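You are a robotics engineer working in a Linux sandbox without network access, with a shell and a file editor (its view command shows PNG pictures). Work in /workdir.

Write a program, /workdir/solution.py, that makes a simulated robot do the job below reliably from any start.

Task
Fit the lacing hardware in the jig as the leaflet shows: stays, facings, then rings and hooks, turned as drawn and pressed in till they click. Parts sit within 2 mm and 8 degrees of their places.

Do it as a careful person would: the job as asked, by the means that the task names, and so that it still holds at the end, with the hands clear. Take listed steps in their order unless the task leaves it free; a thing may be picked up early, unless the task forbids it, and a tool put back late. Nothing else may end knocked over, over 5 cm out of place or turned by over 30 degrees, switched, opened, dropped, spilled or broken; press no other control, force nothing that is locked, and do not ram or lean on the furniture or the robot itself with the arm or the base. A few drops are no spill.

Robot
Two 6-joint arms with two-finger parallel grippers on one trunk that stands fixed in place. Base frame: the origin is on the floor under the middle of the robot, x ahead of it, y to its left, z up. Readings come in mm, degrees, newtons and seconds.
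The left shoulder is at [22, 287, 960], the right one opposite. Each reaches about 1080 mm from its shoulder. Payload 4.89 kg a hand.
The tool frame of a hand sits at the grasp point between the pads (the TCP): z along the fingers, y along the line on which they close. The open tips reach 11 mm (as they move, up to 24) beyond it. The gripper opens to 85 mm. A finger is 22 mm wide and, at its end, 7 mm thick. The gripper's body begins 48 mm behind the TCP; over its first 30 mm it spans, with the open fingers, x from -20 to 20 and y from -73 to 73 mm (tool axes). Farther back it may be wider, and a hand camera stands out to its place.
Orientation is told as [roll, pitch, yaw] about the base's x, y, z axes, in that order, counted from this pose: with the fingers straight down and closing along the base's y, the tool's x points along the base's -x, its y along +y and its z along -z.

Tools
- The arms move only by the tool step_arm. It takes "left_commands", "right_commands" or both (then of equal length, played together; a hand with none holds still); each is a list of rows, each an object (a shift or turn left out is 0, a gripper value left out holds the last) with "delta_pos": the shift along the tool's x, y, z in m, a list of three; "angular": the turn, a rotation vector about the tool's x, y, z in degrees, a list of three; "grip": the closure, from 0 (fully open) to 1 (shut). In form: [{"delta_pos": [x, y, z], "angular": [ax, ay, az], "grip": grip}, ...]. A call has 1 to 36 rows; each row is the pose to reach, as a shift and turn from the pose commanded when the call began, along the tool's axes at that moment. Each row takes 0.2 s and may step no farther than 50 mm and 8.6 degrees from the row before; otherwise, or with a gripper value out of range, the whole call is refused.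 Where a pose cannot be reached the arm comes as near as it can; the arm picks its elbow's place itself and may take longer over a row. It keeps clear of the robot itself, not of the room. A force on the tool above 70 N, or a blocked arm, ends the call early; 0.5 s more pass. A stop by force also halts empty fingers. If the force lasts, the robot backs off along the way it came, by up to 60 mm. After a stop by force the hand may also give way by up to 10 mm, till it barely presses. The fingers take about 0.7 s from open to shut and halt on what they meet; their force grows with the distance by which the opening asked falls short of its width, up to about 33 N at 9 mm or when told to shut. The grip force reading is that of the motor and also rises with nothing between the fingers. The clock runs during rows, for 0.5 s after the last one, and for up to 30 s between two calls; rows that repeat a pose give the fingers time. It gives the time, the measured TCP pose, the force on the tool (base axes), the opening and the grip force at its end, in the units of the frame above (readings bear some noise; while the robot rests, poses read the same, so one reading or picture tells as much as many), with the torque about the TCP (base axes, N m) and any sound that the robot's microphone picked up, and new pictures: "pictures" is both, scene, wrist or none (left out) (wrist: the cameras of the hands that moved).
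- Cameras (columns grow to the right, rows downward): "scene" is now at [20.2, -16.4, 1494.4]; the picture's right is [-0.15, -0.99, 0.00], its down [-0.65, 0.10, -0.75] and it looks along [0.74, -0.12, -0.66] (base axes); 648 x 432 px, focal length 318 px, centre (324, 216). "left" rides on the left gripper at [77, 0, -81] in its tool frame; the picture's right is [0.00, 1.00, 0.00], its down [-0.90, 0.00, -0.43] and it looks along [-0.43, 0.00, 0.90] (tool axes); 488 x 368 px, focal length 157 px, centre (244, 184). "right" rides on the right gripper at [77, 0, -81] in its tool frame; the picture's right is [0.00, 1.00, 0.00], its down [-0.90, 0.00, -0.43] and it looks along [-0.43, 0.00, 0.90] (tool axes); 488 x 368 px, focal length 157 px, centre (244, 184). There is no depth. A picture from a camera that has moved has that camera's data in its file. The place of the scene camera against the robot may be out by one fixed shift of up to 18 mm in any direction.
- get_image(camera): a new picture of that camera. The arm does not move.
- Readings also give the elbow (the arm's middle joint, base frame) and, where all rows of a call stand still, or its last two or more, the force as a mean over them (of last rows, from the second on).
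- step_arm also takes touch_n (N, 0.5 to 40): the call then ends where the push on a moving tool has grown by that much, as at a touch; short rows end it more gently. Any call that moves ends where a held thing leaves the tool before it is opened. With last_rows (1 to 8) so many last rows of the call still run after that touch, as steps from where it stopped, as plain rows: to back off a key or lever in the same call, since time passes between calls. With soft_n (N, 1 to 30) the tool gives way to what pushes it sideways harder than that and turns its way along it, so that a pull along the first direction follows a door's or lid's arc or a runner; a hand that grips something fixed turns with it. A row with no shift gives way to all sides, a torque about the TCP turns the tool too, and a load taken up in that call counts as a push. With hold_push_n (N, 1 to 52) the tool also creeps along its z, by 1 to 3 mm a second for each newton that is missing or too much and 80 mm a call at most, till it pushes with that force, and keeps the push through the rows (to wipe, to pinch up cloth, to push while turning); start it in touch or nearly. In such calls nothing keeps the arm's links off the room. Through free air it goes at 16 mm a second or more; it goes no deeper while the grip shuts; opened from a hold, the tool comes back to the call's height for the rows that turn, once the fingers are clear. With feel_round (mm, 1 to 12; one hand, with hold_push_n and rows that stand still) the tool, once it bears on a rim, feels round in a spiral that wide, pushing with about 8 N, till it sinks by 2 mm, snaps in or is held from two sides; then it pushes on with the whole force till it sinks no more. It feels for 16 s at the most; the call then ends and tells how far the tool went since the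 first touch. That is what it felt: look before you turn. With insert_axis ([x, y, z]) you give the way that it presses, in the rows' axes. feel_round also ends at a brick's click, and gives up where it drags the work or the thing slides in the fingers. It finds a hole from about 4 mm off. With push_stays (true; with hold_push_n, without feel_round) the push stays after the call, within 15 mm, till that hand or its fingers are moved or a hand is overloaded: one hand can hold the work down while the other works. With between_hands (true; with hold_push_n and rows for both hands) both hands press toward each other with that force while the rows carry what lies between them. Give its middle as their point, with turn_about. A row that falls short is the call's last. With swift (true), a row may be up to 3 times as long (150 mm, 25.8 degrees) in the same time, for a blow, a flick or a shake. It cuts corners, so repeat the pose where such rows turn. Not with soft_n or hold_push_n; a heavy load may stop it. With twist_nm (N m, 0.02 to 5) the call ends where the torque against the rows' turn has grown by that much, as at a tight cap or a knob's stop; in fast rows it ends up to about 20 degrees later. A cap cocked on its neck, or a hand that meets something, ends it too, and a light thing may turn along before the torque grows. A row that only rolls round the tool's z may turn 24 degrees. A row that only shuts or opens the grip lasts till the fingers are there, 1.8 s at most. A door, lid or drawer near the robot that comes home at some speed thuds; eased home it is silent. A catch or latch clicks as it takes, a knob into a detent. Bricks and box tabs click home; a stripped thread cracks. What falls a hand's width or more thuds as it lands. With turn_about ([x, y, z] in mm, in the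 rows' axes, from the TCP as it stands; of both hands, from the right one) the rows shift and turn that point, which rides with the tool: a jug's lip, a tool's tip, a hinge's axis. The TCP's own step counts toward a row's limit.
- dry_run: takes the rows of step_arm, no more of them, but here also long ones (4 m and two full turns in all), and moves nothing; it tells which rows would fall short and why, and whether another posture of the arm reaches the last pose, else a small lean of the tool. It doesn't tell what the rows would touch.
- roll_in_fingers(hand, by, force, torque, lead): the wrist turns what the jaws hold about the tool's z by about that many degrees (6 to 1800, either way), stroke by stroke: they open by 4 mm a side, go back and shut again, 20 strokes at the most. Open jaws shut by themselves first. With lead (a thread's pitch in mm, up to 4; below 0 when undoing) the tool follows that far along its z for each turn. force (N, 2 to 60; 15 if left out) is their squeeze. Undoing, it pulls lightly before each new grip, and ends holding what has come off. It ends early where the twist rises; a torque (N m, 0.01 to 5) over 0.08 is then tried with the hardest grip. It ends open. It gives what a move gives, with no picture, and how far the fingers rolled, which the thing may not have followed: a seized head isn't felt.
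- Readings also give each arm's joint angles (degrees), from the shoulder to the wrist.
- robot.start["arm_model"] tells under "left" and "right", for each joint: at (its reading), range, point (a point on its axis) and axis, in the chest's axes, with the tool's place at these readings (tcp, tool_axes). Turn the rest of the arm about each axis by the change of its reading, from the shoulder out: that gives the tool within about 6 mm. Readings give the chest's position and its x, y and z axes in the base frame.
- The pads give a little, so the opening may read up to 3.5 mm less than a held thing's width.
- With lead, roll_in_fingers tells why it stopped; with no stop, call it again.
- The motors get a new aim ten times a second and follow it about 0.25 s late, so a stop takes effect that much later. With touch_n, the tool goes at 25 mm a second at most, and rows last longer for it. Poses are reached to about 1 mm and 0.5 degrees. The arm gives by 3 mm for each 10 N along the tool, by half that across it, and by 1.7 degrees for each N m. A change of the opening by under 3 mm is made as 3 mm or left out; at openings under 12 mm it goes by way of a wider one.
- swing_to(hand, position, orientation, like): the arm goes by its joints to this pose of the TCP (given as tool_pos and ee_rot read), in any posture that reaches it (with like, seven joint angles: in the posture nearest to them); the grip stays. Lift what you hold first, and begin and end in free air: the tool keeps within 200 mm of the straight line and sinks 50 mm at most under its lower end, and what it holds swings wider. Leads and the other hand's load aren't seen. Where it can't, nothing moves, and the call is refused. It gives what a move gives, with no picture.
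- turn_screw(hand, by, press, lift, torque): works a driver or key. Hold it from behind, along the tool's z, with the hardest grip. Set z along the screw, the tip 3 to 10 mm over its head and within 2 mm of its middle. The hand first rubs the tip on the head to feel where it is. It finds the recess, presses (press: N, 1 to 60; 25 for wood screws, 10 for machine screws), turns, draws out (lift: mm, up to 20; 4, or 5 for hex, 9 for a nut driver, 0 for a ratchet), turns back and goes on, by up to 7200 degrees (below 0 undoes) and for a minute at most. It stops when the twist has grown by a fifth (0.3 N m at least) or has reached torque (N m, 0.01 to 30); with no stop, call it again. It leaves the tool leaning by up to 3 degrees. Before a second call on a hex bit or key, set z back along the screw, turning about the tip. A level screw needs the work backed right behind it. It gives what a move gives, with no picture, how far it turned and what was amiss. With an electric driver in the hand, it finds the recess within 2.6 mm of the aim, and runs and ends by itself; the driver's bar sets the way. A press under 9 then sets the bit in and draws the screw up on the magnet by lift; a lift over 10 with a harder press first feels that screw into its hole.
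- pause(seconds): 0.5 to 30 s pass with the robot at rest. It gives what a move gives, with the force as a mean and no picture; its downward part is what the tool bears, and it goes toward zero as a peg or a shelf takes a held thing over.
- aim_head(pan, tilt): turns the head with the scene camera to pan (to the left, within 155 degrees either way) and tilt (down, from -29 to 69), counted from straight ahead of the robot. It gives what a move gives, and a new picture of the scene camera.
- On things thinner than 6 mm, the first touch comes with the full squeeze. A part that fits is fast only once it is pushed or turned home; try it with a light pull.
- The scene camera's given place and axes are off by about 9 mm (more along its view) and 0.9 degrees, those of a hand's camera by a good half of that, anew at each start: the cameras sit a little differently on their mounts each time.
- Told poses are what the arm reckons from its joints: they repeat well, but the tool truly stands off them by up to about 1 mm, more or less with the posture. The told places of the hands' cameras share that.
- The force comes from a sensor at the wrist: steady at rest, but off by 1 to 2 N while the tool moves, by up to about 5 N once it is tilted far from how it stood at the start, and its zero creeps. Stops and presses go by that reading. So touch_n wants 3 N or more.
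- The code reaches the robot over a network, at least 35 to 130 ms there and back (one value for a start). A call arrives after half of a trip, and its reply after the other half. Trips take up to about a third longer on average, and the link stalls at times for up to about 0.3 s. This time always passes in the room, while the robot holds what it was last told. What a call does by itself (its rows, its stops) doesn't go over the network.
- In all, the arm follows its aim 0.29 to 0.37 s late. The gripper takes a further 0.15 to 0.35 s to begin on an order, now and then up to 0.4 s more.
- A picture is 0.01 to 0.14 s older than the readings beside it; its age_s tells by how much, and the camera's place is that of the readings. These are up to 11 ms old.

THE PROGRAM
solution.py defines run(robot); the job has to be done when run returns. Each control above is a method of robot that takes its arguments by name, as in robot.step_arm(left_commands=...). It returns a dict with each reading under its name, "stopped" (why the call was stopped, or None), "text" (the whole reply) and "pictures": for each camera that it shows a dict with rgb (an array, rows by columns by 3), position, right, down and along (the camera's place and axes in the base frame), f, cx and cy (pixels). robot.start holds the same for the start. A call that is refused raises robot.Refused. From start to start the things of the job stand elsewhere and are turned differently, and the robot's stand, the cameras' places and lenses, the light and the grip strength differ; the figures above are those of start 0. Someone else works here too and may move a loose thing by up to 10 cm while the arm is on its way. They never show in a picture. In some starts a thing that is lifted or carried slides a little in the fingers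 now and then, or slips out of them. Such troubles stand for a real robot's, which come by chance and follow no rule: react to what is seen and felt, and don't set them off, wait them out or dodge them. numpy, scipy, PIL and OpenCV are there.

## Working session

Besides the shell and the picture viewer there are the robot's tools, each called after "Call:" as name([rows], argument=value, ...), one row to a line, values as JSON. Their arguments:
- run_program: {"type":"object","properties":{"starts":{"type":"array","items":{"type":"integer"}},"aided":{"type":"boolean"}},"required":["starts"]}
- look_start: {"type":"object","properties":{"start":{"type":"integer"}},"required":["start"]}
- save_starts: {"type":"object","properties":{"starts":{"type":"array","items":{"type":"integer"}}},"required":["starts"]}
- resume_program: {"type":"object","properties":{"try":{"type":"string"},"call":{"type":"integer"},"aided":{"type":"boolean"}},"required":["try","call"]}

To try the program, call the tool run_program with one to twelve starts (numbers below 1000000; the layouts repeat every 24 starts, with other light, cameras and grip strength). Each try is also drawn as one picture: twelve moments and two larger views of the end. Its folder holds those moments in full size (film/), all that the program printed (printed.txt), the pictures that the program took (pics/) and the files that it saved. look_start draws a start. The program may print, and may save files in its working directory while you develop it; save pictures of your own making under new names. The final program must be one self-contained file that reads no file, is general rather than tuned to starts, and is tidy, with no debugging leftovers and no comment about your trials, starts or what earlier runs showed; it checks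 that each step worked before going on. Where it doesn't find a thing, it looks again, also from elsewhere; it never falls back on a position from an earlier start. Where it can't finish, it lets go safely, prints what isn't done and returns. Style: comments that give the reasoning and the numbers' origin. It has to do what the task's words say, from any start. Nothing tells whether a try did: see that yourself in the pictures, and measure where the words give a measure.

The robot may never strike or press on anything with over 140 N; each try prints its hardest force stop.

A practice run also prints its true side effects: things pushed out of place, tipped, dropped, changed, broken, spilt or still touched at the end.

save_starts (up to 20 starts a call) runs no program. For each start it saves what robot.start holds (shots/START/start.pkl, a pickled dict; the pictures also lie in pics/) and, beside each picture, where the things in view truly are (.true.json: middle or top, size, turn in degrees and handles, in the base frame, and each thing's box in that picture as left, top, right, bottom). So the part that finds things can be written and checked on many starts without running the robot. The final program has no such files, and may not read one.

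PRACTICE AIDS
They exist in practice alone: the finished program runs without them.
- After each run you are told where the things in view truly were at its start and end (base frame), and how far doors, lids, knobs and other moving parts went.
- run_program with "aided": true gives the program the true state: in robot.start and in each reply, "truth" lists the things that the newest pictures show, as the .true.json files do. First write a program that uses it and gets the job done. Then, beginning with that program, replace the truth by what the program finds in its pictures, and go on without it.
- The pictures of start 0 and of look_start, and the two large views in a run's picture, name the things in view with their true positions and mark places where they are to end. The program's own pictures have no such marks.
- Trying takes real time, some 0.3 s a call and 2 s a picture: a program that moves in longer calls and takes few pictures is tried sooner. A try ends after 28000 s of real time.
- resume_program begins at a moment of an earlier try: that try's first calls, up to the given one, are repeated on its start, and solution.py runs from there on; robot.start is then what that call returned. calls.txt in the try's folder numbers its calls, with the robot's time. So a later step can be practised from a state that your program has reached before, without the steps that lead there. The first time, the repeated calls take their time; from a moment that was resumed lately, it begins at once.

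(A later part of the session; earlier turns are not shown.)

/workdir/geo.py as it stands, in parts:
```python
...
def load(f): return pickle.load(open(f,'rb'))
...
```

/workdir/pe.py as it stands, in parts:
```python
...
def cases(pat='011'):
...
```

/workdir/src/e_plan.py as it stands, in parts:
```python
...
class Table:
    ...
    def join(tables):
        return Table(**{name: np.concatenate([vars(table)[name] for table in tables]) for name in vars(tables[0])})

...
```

```bash
cd /workdir && cat src/e_plan.py src/y_job0.py src/dev.py
```

```text
# ------------------------------------------------------------------ choosing grasps
# Costs are rough odds against success, on the scale of one for each degree by which
# a pin still leans when it is let go.

class Table:
    """Columns of equal length; indexing picks rows."""

    def __init__(self, **columns):
        self.__dict__ = columns

    def __getitem__(self, rows):
        return Table(**{name: column[rows] for name, column in vars(self).items()})

    def __len__(self):
        return len(self.cost)

    @staticmethod
    def join(tables):
        return Table(**{name: np.concatenate([vars(table)[name] for table in tables]) for name in vars(tables[0])})

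    def best(self, count):
        return self[np.argsort(self.cost)[:count]]


def finger_gap(tools, width, opening, solids, others):
    """How near the fingers come to walls and to other parts, open or shut; below 0 if they hit."""
    points = carry(tools, np.vstack([finger_points(width), finger_points(opening)]))
    near = [box for box in solids if box_gap(tools[:, :3, 3], [box]).min() < 70]
    gap = np.full(len(tools), 9.)
    for low, high in near:  # to skim a top is harmless, so only points below it count
        aside = box_gap(points[..., :2], [(low[:2], high[:2])])
        gap = np.minimum(gap, np.where(points[..., 2] < high[2] + .15, aside, 9).min(1))
    for other in others:
        close = norm(tools[:, :3, 3] - other.middle, axis=1) < 75
        boxes = finger_boxes(opening)
        boxes[:, 1, 2] += tip_reach(width) - tip_reach(opening)
        gap[close] = np.minimum(gap[close], box_gap(carry(inv(tools[close]), other.points[::3]), boxes).min(1) - .7)
    return gap


def hand_fits(hand, tools, opening, others):
    solids = np.concatenate([SOLIDS] + [[other.box] for other in others])
    return hand.reaches(tools) & (hand.spare(tools, opening, 5, False, solids) > 0)


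def holds(hand, part, others, sure):
    """Free grasps of a part: by its sure grips, or else any level ones, to fetch it out of a corner."""
    if sure:
        grips = [(part.pose[:3, :3] @ axis, carry(part.pose, np.array(touched))) for axis, touched in part.shape.grips]
    else:
        points, axes = part.points, heading(np.r_[np.arange(0, 180, 15), bearing(part.pose[:3, :3].T)])
        ends = [[points[side * points @ axis > (side * points @ axis).max() - .6].mean(0) for side in (-1, 1)]
                for axis in axes]
        grips = zip(axes, np.array(ends))
    tables = []
    for kind, (axis, touched) in enumerate(grips):
        if abs(axis[2]) > .65:
            continue
        width = abs((touched[1] - touched[0]) @ axis)
        down = unit(axis * axis[2] - Z)
        frame = rigid(np.stack([np.cross(axis, down), axis, down], 1), touched.mean(0))
        pitch, flip, aside, depth = grid(np.arange(-60, 61, 7.5 if sure else 15), (0, 180), (-8.5, -6, -3, 0, 3, 6, 8.5),
                                         (1, 2, 2.4, 3.2, 4.2, 5.5, 7.5, 10) if sure else (2, 3.5, 5, 7.5)).T
        tools = (frame @ turn(pitch[:, None] * Y) @ turn(flip[:, None] * Z)
                 @ shift(aside[:, None] * X + (depth - tip_reach(width))[:, None] * Z))
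        local = carry(inv(tools), touched)
        cover = np.minimum(11 - abs(local[..., 0]), tip_reach(width) - local[..., 2]).min(1)
        # A grip whose two points do not face each other twists the part as it shuts.
        skew = 0 if sure else min(angle(touched[1] - touched[0], axis), 90)
        cost = 25 / np.maximum(cover, .1) + .1 * angle(tools[:, :3, 2], -Z) + skew / 2 + 4 * (sure and kind)
        usable = (cover > .7) & hand_fits(hand, tools, width + 8, others)
        tools, cost = tools[usable], cost[usable]
        for play in (8, 4.5) if len(tools) else ():
            gap = finger_gap(tools, width, width + play, np.concatenate([SOLIDS, KEEP_OUT]), others)
            same = np.ones(len(tools))
            tables.append(Table(tool=tools, width=width * same, opening=(width + play) * same,
                                kind=(kind if sure else -1) * same,
                                cost=cost + 12 / np.maximum(gap, .1) + 40 / play)[gap > .5])
    return Table.join(tables) if tables else []


def lowest_finger(tools, width):
    """Height of the fingers' lowest corner, for tools that close along a level line."""
    return tools[..., 2, 3] + tip_reach(width) * tools[..., 2, 2] - 11 * abs(tools[..., 2, 0])


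def plan_fitting(hand, part, others, seat):
    """The best lengthwise grasp from above that also suits a seat in the jig, or None."""
    grasps = holds(hand, part, others, True)
    if not len(grasps):
        return None
    grasps.goal = seat @ inv(part.pose) @ grasps.tool
    lean = angle(grasps.goal[:, :3, 2], -Z)
    short = np.maximum(seat[2, 3] - lowest_finger(grasps.goal, grasps.width), 0)  # of the seat, for the fingers
    grasps.cost = grasps.cost + lean + 15 * short + 20 * (short > 0) + abs(carry(inv(grasps.goal), seat[:3, 3])[:, 0])
    grasps = grasps[(grasps.kind == 0) & (lean < 40) & (short < 3.5)]
    grasps = grasps[hand_fits(hand, grasps.goal, 36, others)].best(60)
    for k in range(len(grasps)):
        raised = shift(Z * (max(seat[2, 3] - lowest_finger(grasps.goal[k], grasps.width[k]), 0) + .5))
        if finger_gap(raised @ grasps.goal[[k]], grasps.width[k], grasps.width[k] + 4.5, [], others)[0] > .3:
            return grasps[k]
    return None


def plan_move(hand, part, others, sure, hole_costs):
    """The best grasp and place on the tray to bring a part nearer to standing in a hole, or None."""
    grasps = holds(hand, part, others, sure)
    if not len(grasps):
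        return None
    # First the hand's pitch at the tray, with the part's pin over the origin and the top at z = 0.
    pitches = np.arange(-65, 66, 5)
    ways = grasps.best(1500)
    ways = ways[np.repeat(np.arange(len(ways)), len(pitches))]
    ways.pitch = np.resize(pitches, len(ways))
    tools = turn(ways.pitch[:, None] * Y) @ DOWN
    poses = tools @ inv(ways.tool) @ part.pose
    ways.lean = angle(poses[:, :3, 2], Z)
    head = part.shape.sparse[part.shape.sparse[:, 2] > 0][::8]
    tip = carry(poses, (1.2 - PIN) * Z)
    fingers = lowest_finger(tools, ways.width)
    body = (poses[:, 2, :3] @ head.T).min(1) + poses[:, 2, 3]
    ways.sink = np.minimum(fingers, body) - tip[:, 2] + 1.2  # how deep the pin may go
    ways.aimed = sure & (ways.lean < 50) & (ways.sink > 1.8)
    drop = np.maximum(np.minimum(body, tip[:, 2] - 1.2) - fingers, 0)
    turned = angle(poses[:, 2, :3], part.pose[2, :3])
    ways.cost = ways.cost + .05 * abs(ways.pitch) + np.where(
        ways.aimed, ways.lean + 25 / np.maximum(ways.sink, 1),
        80 + 2 * drop + (.6 * np.maximum(ways.lean - 65, 0) if sure else 20 + .2 * turned))
    spot = np.where(ways.aimed[:, None], tip, carry(poses, part.shape.middle))
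    spot[:, 2] = np.where(ways.aimed, tip[:, 2] - 1.2 + ways.sink, np.minimum(fingers, np.minimum(body, tip[:, 2] - 1.2)))
    ways.goal = shift(-spot) @ tools
    # Then the hole and the side that the hand comes from, for the few best ways at each pitch.
    ways = Table.join([ways[(ways.pitch == pitch) & (np.sign(ways.tool[:, 2, 0]) == side)].best(1)
                       for pitch in pitches for side in (-1, 0, 1)])
    hole, yaw = grid(np.flatnonzero(np.isfinite(hole_costs)), np.arange(0, 360, 15)).T
    count = len(ways)
    ways = ways[np.repeat(np.arange(count), len(hole))]
    ways.hole = np.tile(hole, count).astype(int)
    ways.goal = shift(TRAY_HOLES[ways.hole]) @ turn(np.tile(yaw, count)[:, None] * Z) @ ways.goal
    rolls = posture(hand.mirror, hand.board @ np.stack([ways.tool, ways.goal]))[3]
    ways.cost = ways.cost + hole_costs[ways.hole] + .02 * abs(rolls[0] - rolls[1])
    ways = ways[hand_fits(hand, ways.goal, 36, others)].best(400)
    for k in range(len(ways)):
        way = ways[k]
        points = carry(way.goal @ inv(way.tool), part.points)
        if (finger_gap(way.goal[None], way.width, way.width + 6, [], others)[0] > 2
                and box_gap(points, [other.box for other in others]).min() > 6):
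            return way
    return None


class Job:
    def __init__(self, robot):
        self.robot, self.reply = robot, robot.start
        self.left, self.right = self.hands = Hand(self, "left"), Hand(self, "right")
        self.busy = None

    def make_way_for(self, hand):
        """Only one arm is over the board at a time."""
        other, self.busy = self.busy, hand
        if other not in (None, hand):
            self.park(other)

    def park(self, hand):
        aside = rigid(DOWN[:3, :3], (430, 480 * hand.mirror[1], 1120))
        hand.move(*hand.route(inv(hand.board) @ aside))

    def find_board(self):
        guess = shift((750, 0, 760))  # the middle of the search: ahead, at bench height
        picture = self.reply["pictures"]["scene"]
        for pan in (0, -25, 25, None):
            camera = rigid(np.stack([picture[k] for k in ("right", "down", "along")], 1), picture["position"])
            score, found = match_board(View(picture, inv(guess) @ camera), 400, range(-30, 31, 5))
            if score > .42:
                for hand in self.hands:
                    hand.board = guess @ found
                return
            if pan is not None:
                self.reply = self.robot.aim_head(pan=pan, tilt=45)
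                picture = self.reply["pictures"]["scene"]
        raise Trouble("the work board is not in sight")

    def look_down(self, target, distance=140):
        offers = [(*hand.overhead(np.array(target, float), distance), hand) for hand in self.hands]
        cost, pose, hand = min(offers, key=lambda offer: offer[0] + 10 * (offer[2] is not self.busy))
        if pose is None:
            raise Trouble("no camera can get above a place")
        return hand.look(pose)


# ---- dev only
import pickle as _pk, time as _tm, os as _os
np.set_printoptions(precision=2, suppress=True, linewidth=200)
_N = [0]
TAG = ['']
_view = Hand.view
def _saved_view(self):
    v = _view(self); _N[0] += 1
    r = {k: x for k, x in self.job.reply.items() if k not in ('pictures', 'text')}
    _pk.dump(dict(png=cv2.imencode('.png', v.rgb)[1], f=v.f, cx=v.centre[0] + .5, cy=v.centre[1] + .5, pose=v.pose, tool=v.tool, board=self.board,
                  mount=self.mount, hand=self.name, read=r, tag=TAG[0], opening=self.opening), open(f'v{_N[0]:03d}.pkl', 'wb'))
    v.n = _N[0]
    return v
Hand.view = _saved_view
def show(h, t=''):
    r = h.job.reply
    print(f"[{r['time']:.0f}]", t, h.measured[:3, 3], 'F', h.read('force'), h.read('torque'), 'w', h.read('width'), h.read('grasp_force'), r['stopped'] and r['stopped'][:60],
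          {k: v for k, v in r.items() if not k.startswith(('left', 'right', 'chest', 'head', 'time', 'text', 'pictures', 'truth', 'stopped'))})
def truth(job, hand=None):
    out = []
    B = inv((hand or job.right).board)
    for o in job.reply.get('truth') or []:
        out.append(dict(o, at=carry(B, np.array(o['centre'], float))))
    return out
def save_state(job, name):
    robot, reply = job.robot, job.reply; job.robot = job.reply = None
    st = dict(job={k: v for k, v in job.__dict__.items() if k not in ('left', 'right', 'hands', 'busy')}, busy=job.busy and job.busy.name,
              hands=[{k: v for k, v in h.__dict__.items() if k != 'job'} for h in job.hands])
    _pk.dump(st, open(name, 'wb')); job.robot, job.reply = robot, reply
    print('STATE', name, 'time', reply['time'])
def load_state(robot, name):
    job = Job(robot); st = _pk.load(open(name, 'rb'))
    job.__dict__.update(st['job']); job.robot, job.reply = robot, robot.start
    for h, d in zip(job.hands, st['hands']): h.__dict__.update(d)
    job.busy = st['busy'] and getattr(job, st['busy'])
    return job
def six(T): return np.r_[turn_of(T), T[:3, 3]]
def start_up(robot):
    job = Job(robot)
    job.find_board()
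    job.park(job.left)
    TAG[0] = 'cal'
    job.right.calibrate(np.array([0, -150, TRAY_TOP + 5.]))
    job.left.board = job.right.board
    job.left.calibrate(np.array([0, 0, JIG_FLOOR + 2.]))
    for h in job.hands: print(h.name, six(h.board), six(inv(CAMERA) @ h.mount))
    save_state(job, 'cal.pkl')
    return job
```

```bash
cd /workdir && cat exp_collect.py exp_strip.py exp_ins.py pl.py off.py sv.py pe.py; ls runs; ls start0/pics
```

```text
def run(robot):
    job = start_up(robot)
    parts = {}
    TAG[0] = 'survey'
    for i, y in enumerate((135, 0, -134, -268, -400)):
        for x in (-85, 10, 110)[::1 if i % 2 else -1]:
            job.look_down((x, y, 30), 120)
            for o in truth(job):
                if 'lace ring' in o['name'] or 'hook' in o['name']:
                    if all(norm(o['at'] - p['at']) > 5 for p in parts.values()): parts[len(parts)] = o
    _pk.dump(parts, open('parts.pkl', 'wb'))
    for k, o in sorted(parts.items(), key=lambda a: a[1]['at'][1]):
        if o['tilt'] == 0 and 'ring' in o['name'] and k % 2: continue
        h = job.left if o['at'][1] + job.left.board[1, 3] > 0 else job.right
        TAG[0] = f'part{k}'; vs = []
        for i in range(3):
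            try: vs.append(h.look_at(o['at'], 65, vs))
            except Trouble as e: print(e); break
    print(len(parts), 'parts', job.reply['time'])
def overhead(h, t, d=140):
    poses, eyes = h.lookouts(np.array(t, float), d, [(0, -.45, 1)])
    return h.look(poses[(angle(eyes - t, Z) + norm(eyes - t, axis=1) / 3 + h.effort(poses)).argmin()])
def six(T): return np.r_[turn_of(T), T[:3, 3]]
def strip_test(job, kind, side):
    h = job.left; S = STRIPS[kind]; H = row_holes(side)
    at = shift((side * S['rack_x'], RACK_Y, RACK_TOP + S['thick']))
    grasp = shift((side * 1.3, 32, -S['thick'] - (1.0 if kind == 'stay' else .5) + tip_reach(28))) @ turn(Z * 90) @ DOWN
    h.opening = 38
    v = h.look(shift(Z * 40) @ at @ grasp)
    at, n = fit_holes([v], at, H, np.array([1, .3, 5, 5, 5, 1]), 6, True); print(kind, side, 'rack', six(at), n)
    h.move(shift(Z * 6) @ at @ grasp, stride=15); print('touch', h.creep(at @ grasp)); show(h, 'at')
    h.grip(0); show(h, 'grip')
    h.move(shift(Z * 30) @ h.pose, stride=10, rest=2, pictures='wrist'); v = h.view(); show(h, 'up')
    T, n = fit_holes([v], v.tool @ inv(grasp), H, np.array([3, .5, 3, 3, 3, 1]), 4, True); print('held', six(grasp @ inv(v.tool) @ T), n)
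    held = inv(v.tool) @ T
    seat = shift((side * ROW_X, 0, S['seat'] + S['thick']))
    h.travel(shift(Z * 30) @ seat @ inv(held))
    h.move(shift(Z * (JIG_RIM - S['seat'] + 2.5)) @ seat @ inv(held), stride=10, rest=2, pictures='wrist'); v = h.view(); show(h, 'over')
    T, n = fit_holes([v], v.tool @ held, H, np.array([3, .5, 3, 3, 3, 1]), 4, True); print('held', six(grasp @ inv(v.tool) @ T), n)
    held = inv(v.tool) @ T
    other = jig_holes(-side, job.top[-side])
    J, n = fit_holes([v], rigid(), other, np.array([.01, .01, .1, 1, 1, .5]), 2, True); print('jig', six(J), n)
    goal = J @ seat @ inv(held)
    h.creep(shift(Z * (JIG_RIM - S['seat'] + 1)) @ goal, stride=.5); print('miss', six(inv(seat) @ inv(J) @ h.measured @ held))
    t = h.creep(shift(Z * 1.3) @ goal, stride=.4, touch=3); print('touch', t, 'miss', six(inv(seat) @ inv(J) @ h.measured @ held)); show(h, 'down')
    v = h.look(); T, n = fit_holes([v], v.tool @ held, H, np.array([3, .5, 3, 3, 3, 1]), 4, True); print('strip', six(inv(seat) @ T), n)
    h.grip(38); show(h, 'open')
    v = h.look(); T, n = fit_holes([v], T, H, np.array([3, .5, 3, 3, 3, 1]), 8, True); print('strip', six(inv(seat) @ T), n)
    h.move(shift(Z * 30) @ h.pose, stride=10, rest=2, pictures='wrist'); v2 = h.view()
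    T, n = fit_holes([v, v2], T, H, np.array([3, .5, 3, 3, 3, 3]), 8, True); print('strip', six(inv(seat) @ T), n)
    job.top[side] = S['seat'] + S['thick']
    print([(o['name'], o['at'], o['yaw'], o['tilt']) for o in truth(job, h) if 'stay' in o['name'] or 'facing' in o['name'] or 'jig' in o['name']])
def run(robot):
    job = Job(robot); t0 = _tm.time()
    job.find_board()
    job.park(job.left)
    TAG[0] = 'cal'
    job.right.calibrate(np.array([0, -150, TRAY_TOP + 5.]))
    job.left.board = job.right.board
    job.left.calibrate(np.array([0, 0, JIG_FLOOR + 2.]))
    for h in job.hands: print(h.name, six(h.board), six(inv(CAMERA) @ h.mount))
    save_state(job, 'cal.pkl')
    job.top = {-1: JIG_FLOOR, 1: JIG_FLOOR}
    for kind in STRIPS:
        for side in (-1, 1): strip_test(job, kind, side)
    save_state(job, 'strips.pkl')
def near(job, h, p, what):
    L = [o for o in truth(job, h) if what in o['name']]
    L = sorted(L, key=lambda o: norm(o['at'] - p))
    return [(o['at'], o['yaw'], o['tilt']) for o in L[:1]]
def raw(h, P, n=3, **kw):
    step = inv(h.aim) @ h.board @ P
    rows = [{"delta_pos": list(step[:3, 3] / 1000), "angular": list(turn_of(step)), "grip": 1 - h.opening / 85}] * n
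    h.job.reply = h.job.robot.step_arm(**{h.name + "_commands": rows}, **kw); h.aim = h.board @ P
def run(robot):
    job = load_state(robot, '/workdir/runs/012_start0/over.pkl')
    h = job.right
    reach = tip_reach(29)
    G = shift((31 - 6.7, 84, 29 + .5 + reach)) @ turn(Z * -90) @ DOWN
    h.aim = h.board @ shift(Z * -4) @ G
    for z in np.arange(-4, -14, -1):
        raw(h, shift(Z * z) @ G); show(h, f'z {z} {h.measured[2,3]-G[2,3]:.2f}')
        if h.read('force')[2] > 30 or 'click' in job.reply['text']: print(job.reply['text'][-400:]); break
    raw(h, G, pictures='wrist'); h.view(); show(h, 'back'); print(near(job, h, G[:3, 3], 'ring'))
    for z in (.5, 1, 2, 3):
        raw(h, shift(Z * z) @ G); show(h, f'z {z} {h.measured[2,3]-G[2,3]:.2f}')
    raw(h, G)
    h.grip(36)
    h.move(shift(Z * 25) @ G, stride=5, rest=2, pictures='wrist'); h.view(); print(near(job, h, G[:3, 3], 'ring'))
    # hook
    h.opening = 28; reach = tip_reach(16)
    g = shift((18.3, -273, TRAY_TOP + .5 + reach)) @ turn(Z * 90) @ DOWN
    h.look(shift(Z * 30) @ g); print(near(job, h, g[:3, 3], 'hook'))
    h.move(shift(Z * 12) @ g, stride=10); print(h.creep(g)); show(h, 'at')
    h.grip(0); show(h, 'grip')
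    h.move(shift(Z * 30) @ h.pose, stride=5, rest=2, pictures='wrist'); h.view(); show(h, 'up'); print(near(job, h, g[:3, 3], 'hook'))
    G = shift((31 + 1.5 - .3, 84 - 24 * 5, 29 + .5 + reach)) @ turn(Z * -90) @ DOWN
    h.travel(shift(Z * 25) @ G, 10)
    h.move(shift(Z * 11) @ G, stride=5, rest=2, pictures='wrist'); h.view(); show(h, 'over'); print(near(job, h, G[:3, 3], 'hook'))
    save_state(job, 'over.pkl')
    P = shift((2, 2, 0)) @ G
    h.move(shift(Z * 11) @ P, rest=1)
    t = h.creep(shift(Z * 2.5) @ P, stride=.7, touch=3); show(h, 'rim')
    h.play([h.pose] * 2, hold_push_n=22, feel_round=4); show(h, f'felt {h.measured[:3,3]-G[:3,3]}'); print(job.reply['text'][-700:])
    h.look(); print(near(job, h, G[:3, 3], 'hook')); show(h)
    h.grip(24)
    h.move(shift(Z * 25) @ G, stride=5, rest=2, pictures='wrist'); h.view(); print(near(job, h, G[:3, 3], 'hook'))
from pe import *
class FJ: pass
def fake(run):
    st=pickle.load(open(f'runs/{run}/cal.pkl','rb')); hs=[]
    for d in st['hands']:
        h=Hand.__new__(Hand); h.__dict__.update(d); hs.append(h)
    return hs
if __name__=='__main__':
  H=pickle.load(open('tmp/hyp.pkl','rb')); C=cases()+cases('009')
  for run in sys.argv[1:]:
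    hs=fake(run); parts=[Part(KIND[o['name'][:3]],H[r,k][0][1]) for r,k,o,vs in C if r==run]
    for p in parts:
        h=p.hole()
        if h is not None: p.pose=shift(h)@turn(Z*bearing(p.pose[:3,0]))
    for p in parts:
        others=[o for o in parts if o is not p]; t0=time.time()
        hc=np.array([20*(x<-50)+5*(x>50)+5*(y>-170)+5*(y<-270) for x,y,z in TRAY_HOLES],float)
        hc[box_gap(TRAY_HOLES,[o.box for o in others])<12]=np.inf
        out=f"{p.shape.name[:3]} {p.middle.round()} t{angle(p.pose[:3,2],Z):.0f}"
        if p.hole() is not None:
            for h in hs:
                w=plan_fitting(h,p,others,shift((31,84,29))@turn(Z*90))
                if w is not None: out+=f" | {h.name} fit cost {w.cost:.0f} lean {angle(w.goal[:3,2],-Z):.0f} op {w.opening-w.width}"
        else:
          for sure in (True,False):
            W=[(h,plan_move(h,p,others,sure,hc)) for h in hs]
            for h,w in W:
                if w is not None: out+=f" | {h.name[0]} k{w.kind:.0f} c{w.cost:.0f} pick {angle(w.tool[:3,2],-Z):.0f} pl {w.pitch} lean {w.lean:.0f} sink {w.sink:.1f} {'AIM' if w.aimed else 'lay'} h{w.hole}"
            if any(w is not None for h,w in W): break
        print(out,f'{time.time()-t0:.1f}s',flush=True)
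import pickle,glob,sys,time
for _f in sorted(glob.glob('/workdir/src/[a-x]_*.py')): exec(compile(open(_f).read(),_f,'exec'))
np.set_printoptions(precision=2, suppress=True, linewidth=200)
def loadv(f,cal=None):
    d=pickle.load(open(f,'rb')); d['rgb']=cv2.imdecode(d['png'],1)
    r=d['read']; h=d['hand']; roll,pitch,yaw=r[h+'_ee_rot']
    base=shift(r[h+'_tool_pos'])@turn(Z*yaw)@turn(Y*pitch)@turn(X*roll)@DOWN
    B,M=(d['board'],d['mount']) if cal is None else cal[h]
    v=View(d,inv(B)@base@M,inv(B)@base); v.d=d; v.base=base; v.hand=h; v.tag=d['tag']; v.n=int(f[-7:-4]); v.B=B; v.M=M
    return v
def loadrun(run):
    st=pickle.load(open(f'/workdir/runs/{run}/cal.pkl','rb'))
    cal={h['name']:(h['board'],h['mount']) for h in st['hands']}
    return [loadv(f,cal) for f in sorted(glob.glob(f'/workdir/runs/{run}/v[0-9]*.pkl'))]
def crop(v,at,r=22,n=240):
    w=unit(at-v.eye); a=unit(np.cross(w,Z)+1e-6*X); b=np.cross(w,a); s=np.linspace(-r,r,n)
    P=at+s[None,:,None]*a+s[:,None,None]*b
    uv=v.pixels(P).astype(np.float32)
    im=cv2.remap(v.rgb,uv,None,cv2.INTER_CUBIC)
    def to(pts):
        d=pts-v.eye; q=d*(((at-v.eye)@w)/(d@w))[...,None]+v.eye-at
        return np.stack([q@a,q@b],-1)*(n-1)/(2*r)+(n-1)/2
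    return im,to
def sheet(ims,cols,out='/workdir/tmp/v.png'):
    H=max(i.shape[0] for i in ims); W=max(i.shape[1] for i in ims); o=np.zeros((H*((len(ims)+cols-1)//cols),W*cols,3),np.uint8)
    for k,i in enumerate(ims):
        r,c=divmod(k,cols); o[r*H:r*H+i.shape[0],c*W:c*W+i.shape[1]]=np.clip(i,0,255) if i.ndim==3 else np.clip(i,0,255)[...,None]
    cv2.imwrite(out,o[:,:,::-1])
from pe import *
holes=np.vstack([TRAY_HOLES]+[jig_holes(s,JIG_FLOOR) for s in (-1,1)]+[row_holes(s)+(s*S['rack_x'],RACK_Y,RACK_TOP+S['thick']) for s in (-1,1) for S in STRIPS.values()])
poses=pickle.load(open('tmp/hyp.pkl','rb'))
for run in sys.argv[1:]:
    parts=pickle.load(open(f'runs/{run}/parts.pkl','rb')); V=[v for v in loadrun(run) if v.tag in('survey','cal')]
    spots,b=busy_map(V,holes); b=cv2.GaussianBlur(b,(0,0),1); found=[]; print(run)
    for n in range(30):
        p=spots.reshape(-1,3)[b.argmax()]; s=b.max(); vs=best_views(V,p,3); LOG.clear(); t0=time.time()
        sc,lead,part=recognise(vs,p,found,[RING,SILVER,BLACK],11,4) if vs else (0,0,None)
        q=part.middle if part else p
        o=min(parts.values(),key=lambda o:norm(o['at']-q)); d=norm(o['at']-q)
        print(f"{p[:2]} {s:.2f} nv{len(vs)}",' '.join(f'{l[0][:3]} {l[1]:4.1f} y{l[2]:5.2f} l{l[3]:.2f} g{box_gap(carry(l[4],KIND[l[0][:3].replace("rin","bra")].sparse),SOLIDS).min():4.1f}|' for l in LOG),part and part.shape.name[:3],(o['name'][:3],round(d,1),round(err(part.shape,part.pose,o)[1])) if d<12 and part else '',flush=True)
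        if part and sc>{RING:20,SILVER:12,BLACK:17}[part.shape]:
            found.append(part); b[cKDTree(part.points[:,:2]).query(spots[...,:2],distance_upper_bound=8)[0]<8]=0
        b[norm(spots-p,axis=-1)<(4 if part in found else 12)]=0
from off import *
KIND={'bra':RING,'bla':BLACK,'sil':SILVER}
def cases(pat='011'):
    out=[]
    for run in sorted(glob.glob(f'runs/{pat}_*')):
        try: parts=pickle.load(open(f'{run}/parts.pkl','rb')); V=loadrun(run[5:])
        except Exception as e: continue
        for k,o in parts.items():
            vs=[v for v in V if v.tag==f'part{k}']
            if len(vs)>=2: out.append((run[5:],k,o,vs))
    return out
def err(S,pose,o):
    c=carry(pose,S.middle); tilt=angle(pose[:3,2],Z); yaw=np.degrees(np.arctan2(pose[1,0],pose[0,0]))
    return c-o['at'], tilt-o['tilt'], ((yaw-o['yaw']+180)%360-180)*np.hypot(pose[0,0],pose[1,0])
def overlay(S,pose,v,at,txt='',r=20,n=200):
    im,to=crop(v,at,r,n); im=np.clip((im/np.percentile(im,99))**.7*255,0,255).astype(np.uint8)
    p=Patch(v,at); pts,w=S.edges(pose,p,3000); m=norm(w,axis=1); 
    for q in to(carry(pose,pts[m>np.percentile(m,55)])): cv2.circle(im,(int(round(q[0])),int(round(q[1]))),0,(255,0,0),-1)
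    cv2.putText(im,txt,(2,12),0,.4,(0,0,255),1); return im
if __name__=='__main__':
    C=cases(); print(len(C)); rng=np.random.default_rng(1); ims=[]
    for run,k,o,vs in C[:int(sys.argv[1])]:
        S=KIND[o['name'][:3]]; t0=time.time()
        at=o['at']+rng.normal(size=3)*(2.5,2.5,1.5); P=[Patch(v,at) for v in vs]
        G=S.guesses(P,at,9,10); t1=time.time()
        R=sorted([S.settle(P,g,(1.5,))+(i,) for i,g in enumerate(G)],key=lambda a:-a[0])
        R=sorted([S.settle(P,g,(1,.5))+(i,) for s,g,i in R[:4]],key=lambda a:-a[0])
        s,pose,i=R[0]; e=err(S,pose,o)
        print(run,k,S.name,o['tilt'],'rank',i,np.array([r[0] for r in R]),e[0],round(e[1]),round(e[2]),f'{t1-t0:.1f} {time.time()-t1:.1f}')
        ims+=[overlay(S,pose,v,o['at'],f'{run[9:]} {k}') for v in vs[:3]]
    sheet(ims[:54],9)
002_start1
003_start0
004_start0
006_start0
007_start0
008_start0
009_start3
009_start8
010_start0
010_start2
010_start3
010_start4
011_start0
011_start1
011_start10
011_start11
011_start2
011_start4
011_start5
011_start6
011_start7
011_start9
012_start0
013_start0
000_left.json
000_left.png
000_right.json
000_right.png
000_scene.json
000_scene.png
```

View /workdir/start0/pics/000_scene.png

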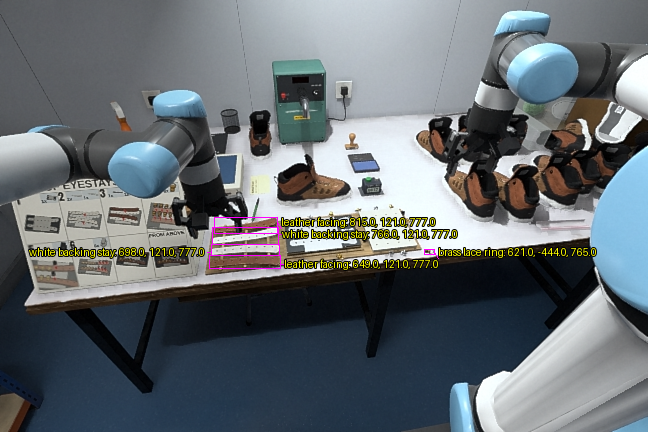

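```bash
cd /workdir && cat t7.py view.py t4.py t9.py; ls runs/011_start0 | head -30; ls shots; df -h /workdir | tail -1; free -m; nproc
```

```text
from off import *
ims=[]
for a in sys.argv[3:]:
    run,ns=a.split(':')
    for n in ns.split(','):
        v=loadv(f'runs/{run}/v{int(n):03d}.pkl'); im=cv2.resize(v.rgb,None,fx=float(sys.argv[1]),fy=float(sys.argv[1]),interpolation=cv2.INTER_CUBIC); cv2.putText(im,f'{run} {n}',(3,14),0,.5,(255,0,0),1); ims.append(im)
sheet(ims,int(sys.argv[2]))
import sys,cv2,pickle,numpy as np
# usage: view.py out scale file[:x0,y0,x1,y1] ...
out=sys.argv[1]; sc=float(sys.argv[2]); cols=int(sys.argv[3]); ims=[]
for a in sys.argv[4:]:
    f,_,c=a.partition(':')
    im=pickle.load(open(f,'rb'))['rgb'][:,:,::-1] if f.endswith('.pkl') else cv2.imread(f)
    if c:
        x0,y0,x1,y1=map(int,c.split(',')); im=im[y0:y1,x0:x1]
    ims.append(cv2.resize(np.ascontiguousarray(im),None,fx=sc,fy=sc,interpolation=cv2.INTER_CUBIC))
H=max(i.shape[0] for i in ims); W=max(i.shape[1] for i in ims)
rows=(len(ims)+cols-1)//cols
o=np.zeros((H*rows,W*cols,3),np.uint8)
for k,i in enumerate(ims):
    r,c=divmod(k,cols); o[r*H:r*H+i.shape[0],c*W:c*W+i.shape[1]]=i
cv2.imwrite(out,o)
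from off import *
run=sys.argv[1]; V=loadrun(run); parts=pickle.load(open(f'runs/{run}/parts.pkl','rb'))
ims=[]
for k,o in parts.items():
    for v in V:
        if v.tag==f'part{k}':
            im=crop(v,o['at'],20)[0]; cv2.putText(im,f"{k} t{o['tilt']} v{v.n}",(3,14),0,.5,(255,0,0),1); ims.append(im)
sheet(ims,8)
from off import *
name=sys.argv[1]; items=[]
for run in sorted(glob.glob('runs/011_*'))+sorted(glob.glob('runs/009_*')):
    try: parts=pickle.load(open(f'{run}/parts.pkl','rb')); V=loadrun(run[5:])
    except Exception as e: print(run,e); continue
    for k,o in parts.items():
        if name in o['name']:
            for v in V:
                if v.tag==f'part{k}':
                    im=crop(v,o['at'],16,240)[0].astype(float); im=(im/np.percentile(im,99))**float(sys.argv[2])*255
                    im=np.clip(im,0,255).astype(np.uint8)
                    cv2.putText(im,f"{run[9:]} {k} t{o['tilt']} v{v.n}",(3,14),0,.45,(255,0,0),1); items.append((norm(v.eye-o['at']),im))
items.sort(key=lambda a:a[0]); print([round(a[0]) for a in items])
sheet([a[1] for a in items[:40]],8)
cal.pkl
calls.txt
film
film.png
parts.pkl
pics
printed.txt
solution.py
v001.pkl
v002.pkl
v003.pkl
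v004.pkl
v005.pkl
v006.pkl
v007.pkl
v008.pkl
v009.pkl
v010.pkl
v011.pkl
v012.pkl
v013.pkl
v014.pkl
v015.pkl
v016.pkl
v017.pkl
v018.pkl
v019.pkl
v020.pkl
v021.pkl
v022.pkl
0
1
10
11
2
24
25
3
4
48
5
6
7
8
9
/dev/vda        252G  2.2G   80G   3% /
               total        used        free      shared  buff/cache   available
Mem:            3984         359        3478          13         368        3624
Swap:              0           0           0
2
```

```bash
cd /workdir && cat > tmp/stat.py <<'E'
from pe import *
H=pickle.load(open('tmp/hyp.pkl','rb')); C=cases()+cases('009')
for run in sorted(set(c[0] for c in C)):
    P=pickle.load(open(f'runs/{run}/parts.pkl','rb'))
    print(run,len(P),' '.join(f"{o['name'][:3]}({o['at'][0]:.0f},{o['at'][1]:.0f},{o['at'][2]:.0f})t{o['tilt']:.0f}" for o in sorted(P.values(),key=lambda o:o['name'])))
E
PYTHONPATH=$PYTHONPATH:. python3 tmp/stat.py; python3 t4.py 011_start0
```

```text
009_start3 16 bla(18,-238,20)t0 bla(63,-273,19)t0 bra(115,-259,4)t60 bra(-132,-250,6)t90 bra(-65,-237,18)t0 bra(-107,32,9)t18 bra(83,-325,8)t157 bra(-115,-55,6)t50 bra(-111,-186,5)t60 bra(111,-70,5)t48 sil(-8,-135,14)t92 sil(23,-333,5)t108 sil(117,-177,6)t108 sil(115,-129,8)t90 sil(28,-138,14)t108 sil(-58,-328,5)t108
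009_start8 14 bra(-61,-139,13)t60 bra(-65,-201,18)t0 bra(-112,-261,5)t60 bra(-72,-309,7)t18 bra(-115,-147,5)t60 bra(32,-306,7)t8 bra(-19,-236,18)t0 bra(118,-283,5)t60 sil(-104,-218,7)t117 sil(-12,-362,5)t108 sil(19,-236,19)t0 sil(41,-132,15)t82 sil(105,132,11)t178 sil(107,-183,7)t114
011_start0 15 bla(70,-300,15)t102 bra(-98,-45,8)t7 bra(32,-306,8)t7 bra(113,-152,5)t60 bra(-111,-325,5)t60 bra(102,-51,8)t7 bra(-20,-202,18)t0 bra(-37,-336,8)t180 bra(108,-274,7)t12 sil(-106,-245,7)t113 sil(-107,-203,7)t52 sil(94,25,14)t108 sil(19,-274,19)t0 sil(116,-215,9)t112 sil(-101,64,14)t108
011_start1 16 bla(-122,31,8)t90 bla(23,-305,15)t97 bra(37,-144,18)t9 bra(-20,-298,16)t3 bra(110,-187,4)t41 bra(-65,-273,18)t0 bra(-20,-165,18)t0 bra(-121,-16,5)t60 bra(118,-267,5)t60 bra(123,-221,5)t60 sil(-111,-99,6)t108 sil(-120,-285,8)t90 sil(98,-101,14)t108 sil(88,-318,9)t180 sil(110,-13,6)t108 sil(-97,-342,6)t108
011_start10 13 bra(-100,36,8)t7 bra(125,-43,5)t60 bra(-120,-212,5)t60 bra(-103,-326,5)t60 bra(-67,-277,18)t0 bra(129,-172,8)t180 bra(-20,-237,18)t0 bra(108,-251,7)t12 sil(-110,-248,9)t180 sil(-17,-315,9)t180 sil(-100,-63,14)t108 sil(56,-323,6)t108 sil(-46,-318,6)t108
011_start11 14 bra(-123,10,7)t180 bra(130,-301,7)t180 bra(-75,-327,7)t180 bra(96,-33,7)t7 bra(112,-123,4)t60 bra(-115,-130,4)t60 bra(-108,-203,6)t12 bra(-99,-50,7)t7 sil(91,-82,13)t104 sil(53,-309,7)t121 sil(120,-195,5)t108 sil(-73,-133,14)t85 sil(63,-165,18)t0 sil(63,-201,18)t0
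011_start2 14 bla(-105,-316,7)t95 bra(-121,-180,8)t180 bra(-61,-316,5)t60 bra(-65,-237,18)t0 bra(-65,-273,18)t0 bra(-20,-165,18)t0 bra(14,-323,5)t60 bra(-20,-237,18)t0 bra(-20,-273,18)t0 sil(109,-15,10)t176 sil(18,-201,19)t0 sil(111,-61,9)t180 sil(-112,-241,6)t108 sil(84,-137,14)t95
011_start4 14 bra(119,-258,7)t180 bra(114,-141,4)t60 bra(-65,-273,17)t0 bra(-21,-165,17)t0 bra(122,-66,4)t60 bra(-125,-197,4)t60 bra(87,-306,7)t7 bra(-114,-39,4)t60 sil(17,-165,18)t0 sil(14,-323,6)t48 sil(-125,-272,5)t108 sil(-95,-135,13)t108 sil(127,-162,5)t108 sil(-44,-310,7)t118
011_start5 16 bla(-110,-69,7)t52 bla(12,-315,9)t90 bra(-114,-299,5)t60 bra(-124,-160,8)t180 bra(-65,-273,18)t0 bra(116,-82,5)t60 bra(120,-241,5)t60 bra(-112,-212,4)t34 bra(-107,-0,5)t60 bra(-71,-336,8)t180 sil(123,4,6)t108 sil(115,-294,6)t108 sil(122,-132,7)t48 sil(17,-138,14)t108 sil(64,-165,19)t0 sil(131,-184,6)t108
011_start6 14 bra(-64,-165,19)t0 bra(-106,-258,8)t12 bra(-111,14,5)t45 bra(107,-295,8)t13 bra(52,-319,10)t105 bra(-19,-273,19)t0 bra(-124,-116,6)t60 bra(-14,-324,5)t34 sil(104,13,10)t94 sil(15,-136,15)t91 sil(-105,-193,11)t178 sil(-26,-201,20)t0 sil(125,-53,7)t108 sil(74,-382,7)t108
011_start7 14 bla(-42,-314,10)t180 bra(-120,-222,8)t180 bra(-65,-237,18)t0 bra(-65,-273,18)t0 bra(-20,-165,18)t0 bra(118,-5,5)t60 bra(-20,-237,18)t0 bra(-20,-273,18)t0 bra(-108,-66,5)t60 sil(110,-176,6)t108 sil(-110,-295,9)t112 sil(111,-120,6)t108 sil(51,-311,7)t116 sil(114,51,6)t108
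011_start9 14 bla(-123,-177,7)t102 bra(-92,-313,4)t34 bra(119,78,5)t60 bra(104,-82,7)t13 bra(-66,-272,18)t0 bra(38,-140,13)t60 bra(-21,-237,18)t0 bra(44,-323,8)t180 bra(-120,-83,9)t105 sil(-114,-63,8)t90 sil(-115,-241,7)t48 sil(6,-322,7)t48 sil(113,-164,6)t108 sil(-34,-321,7)t48
```

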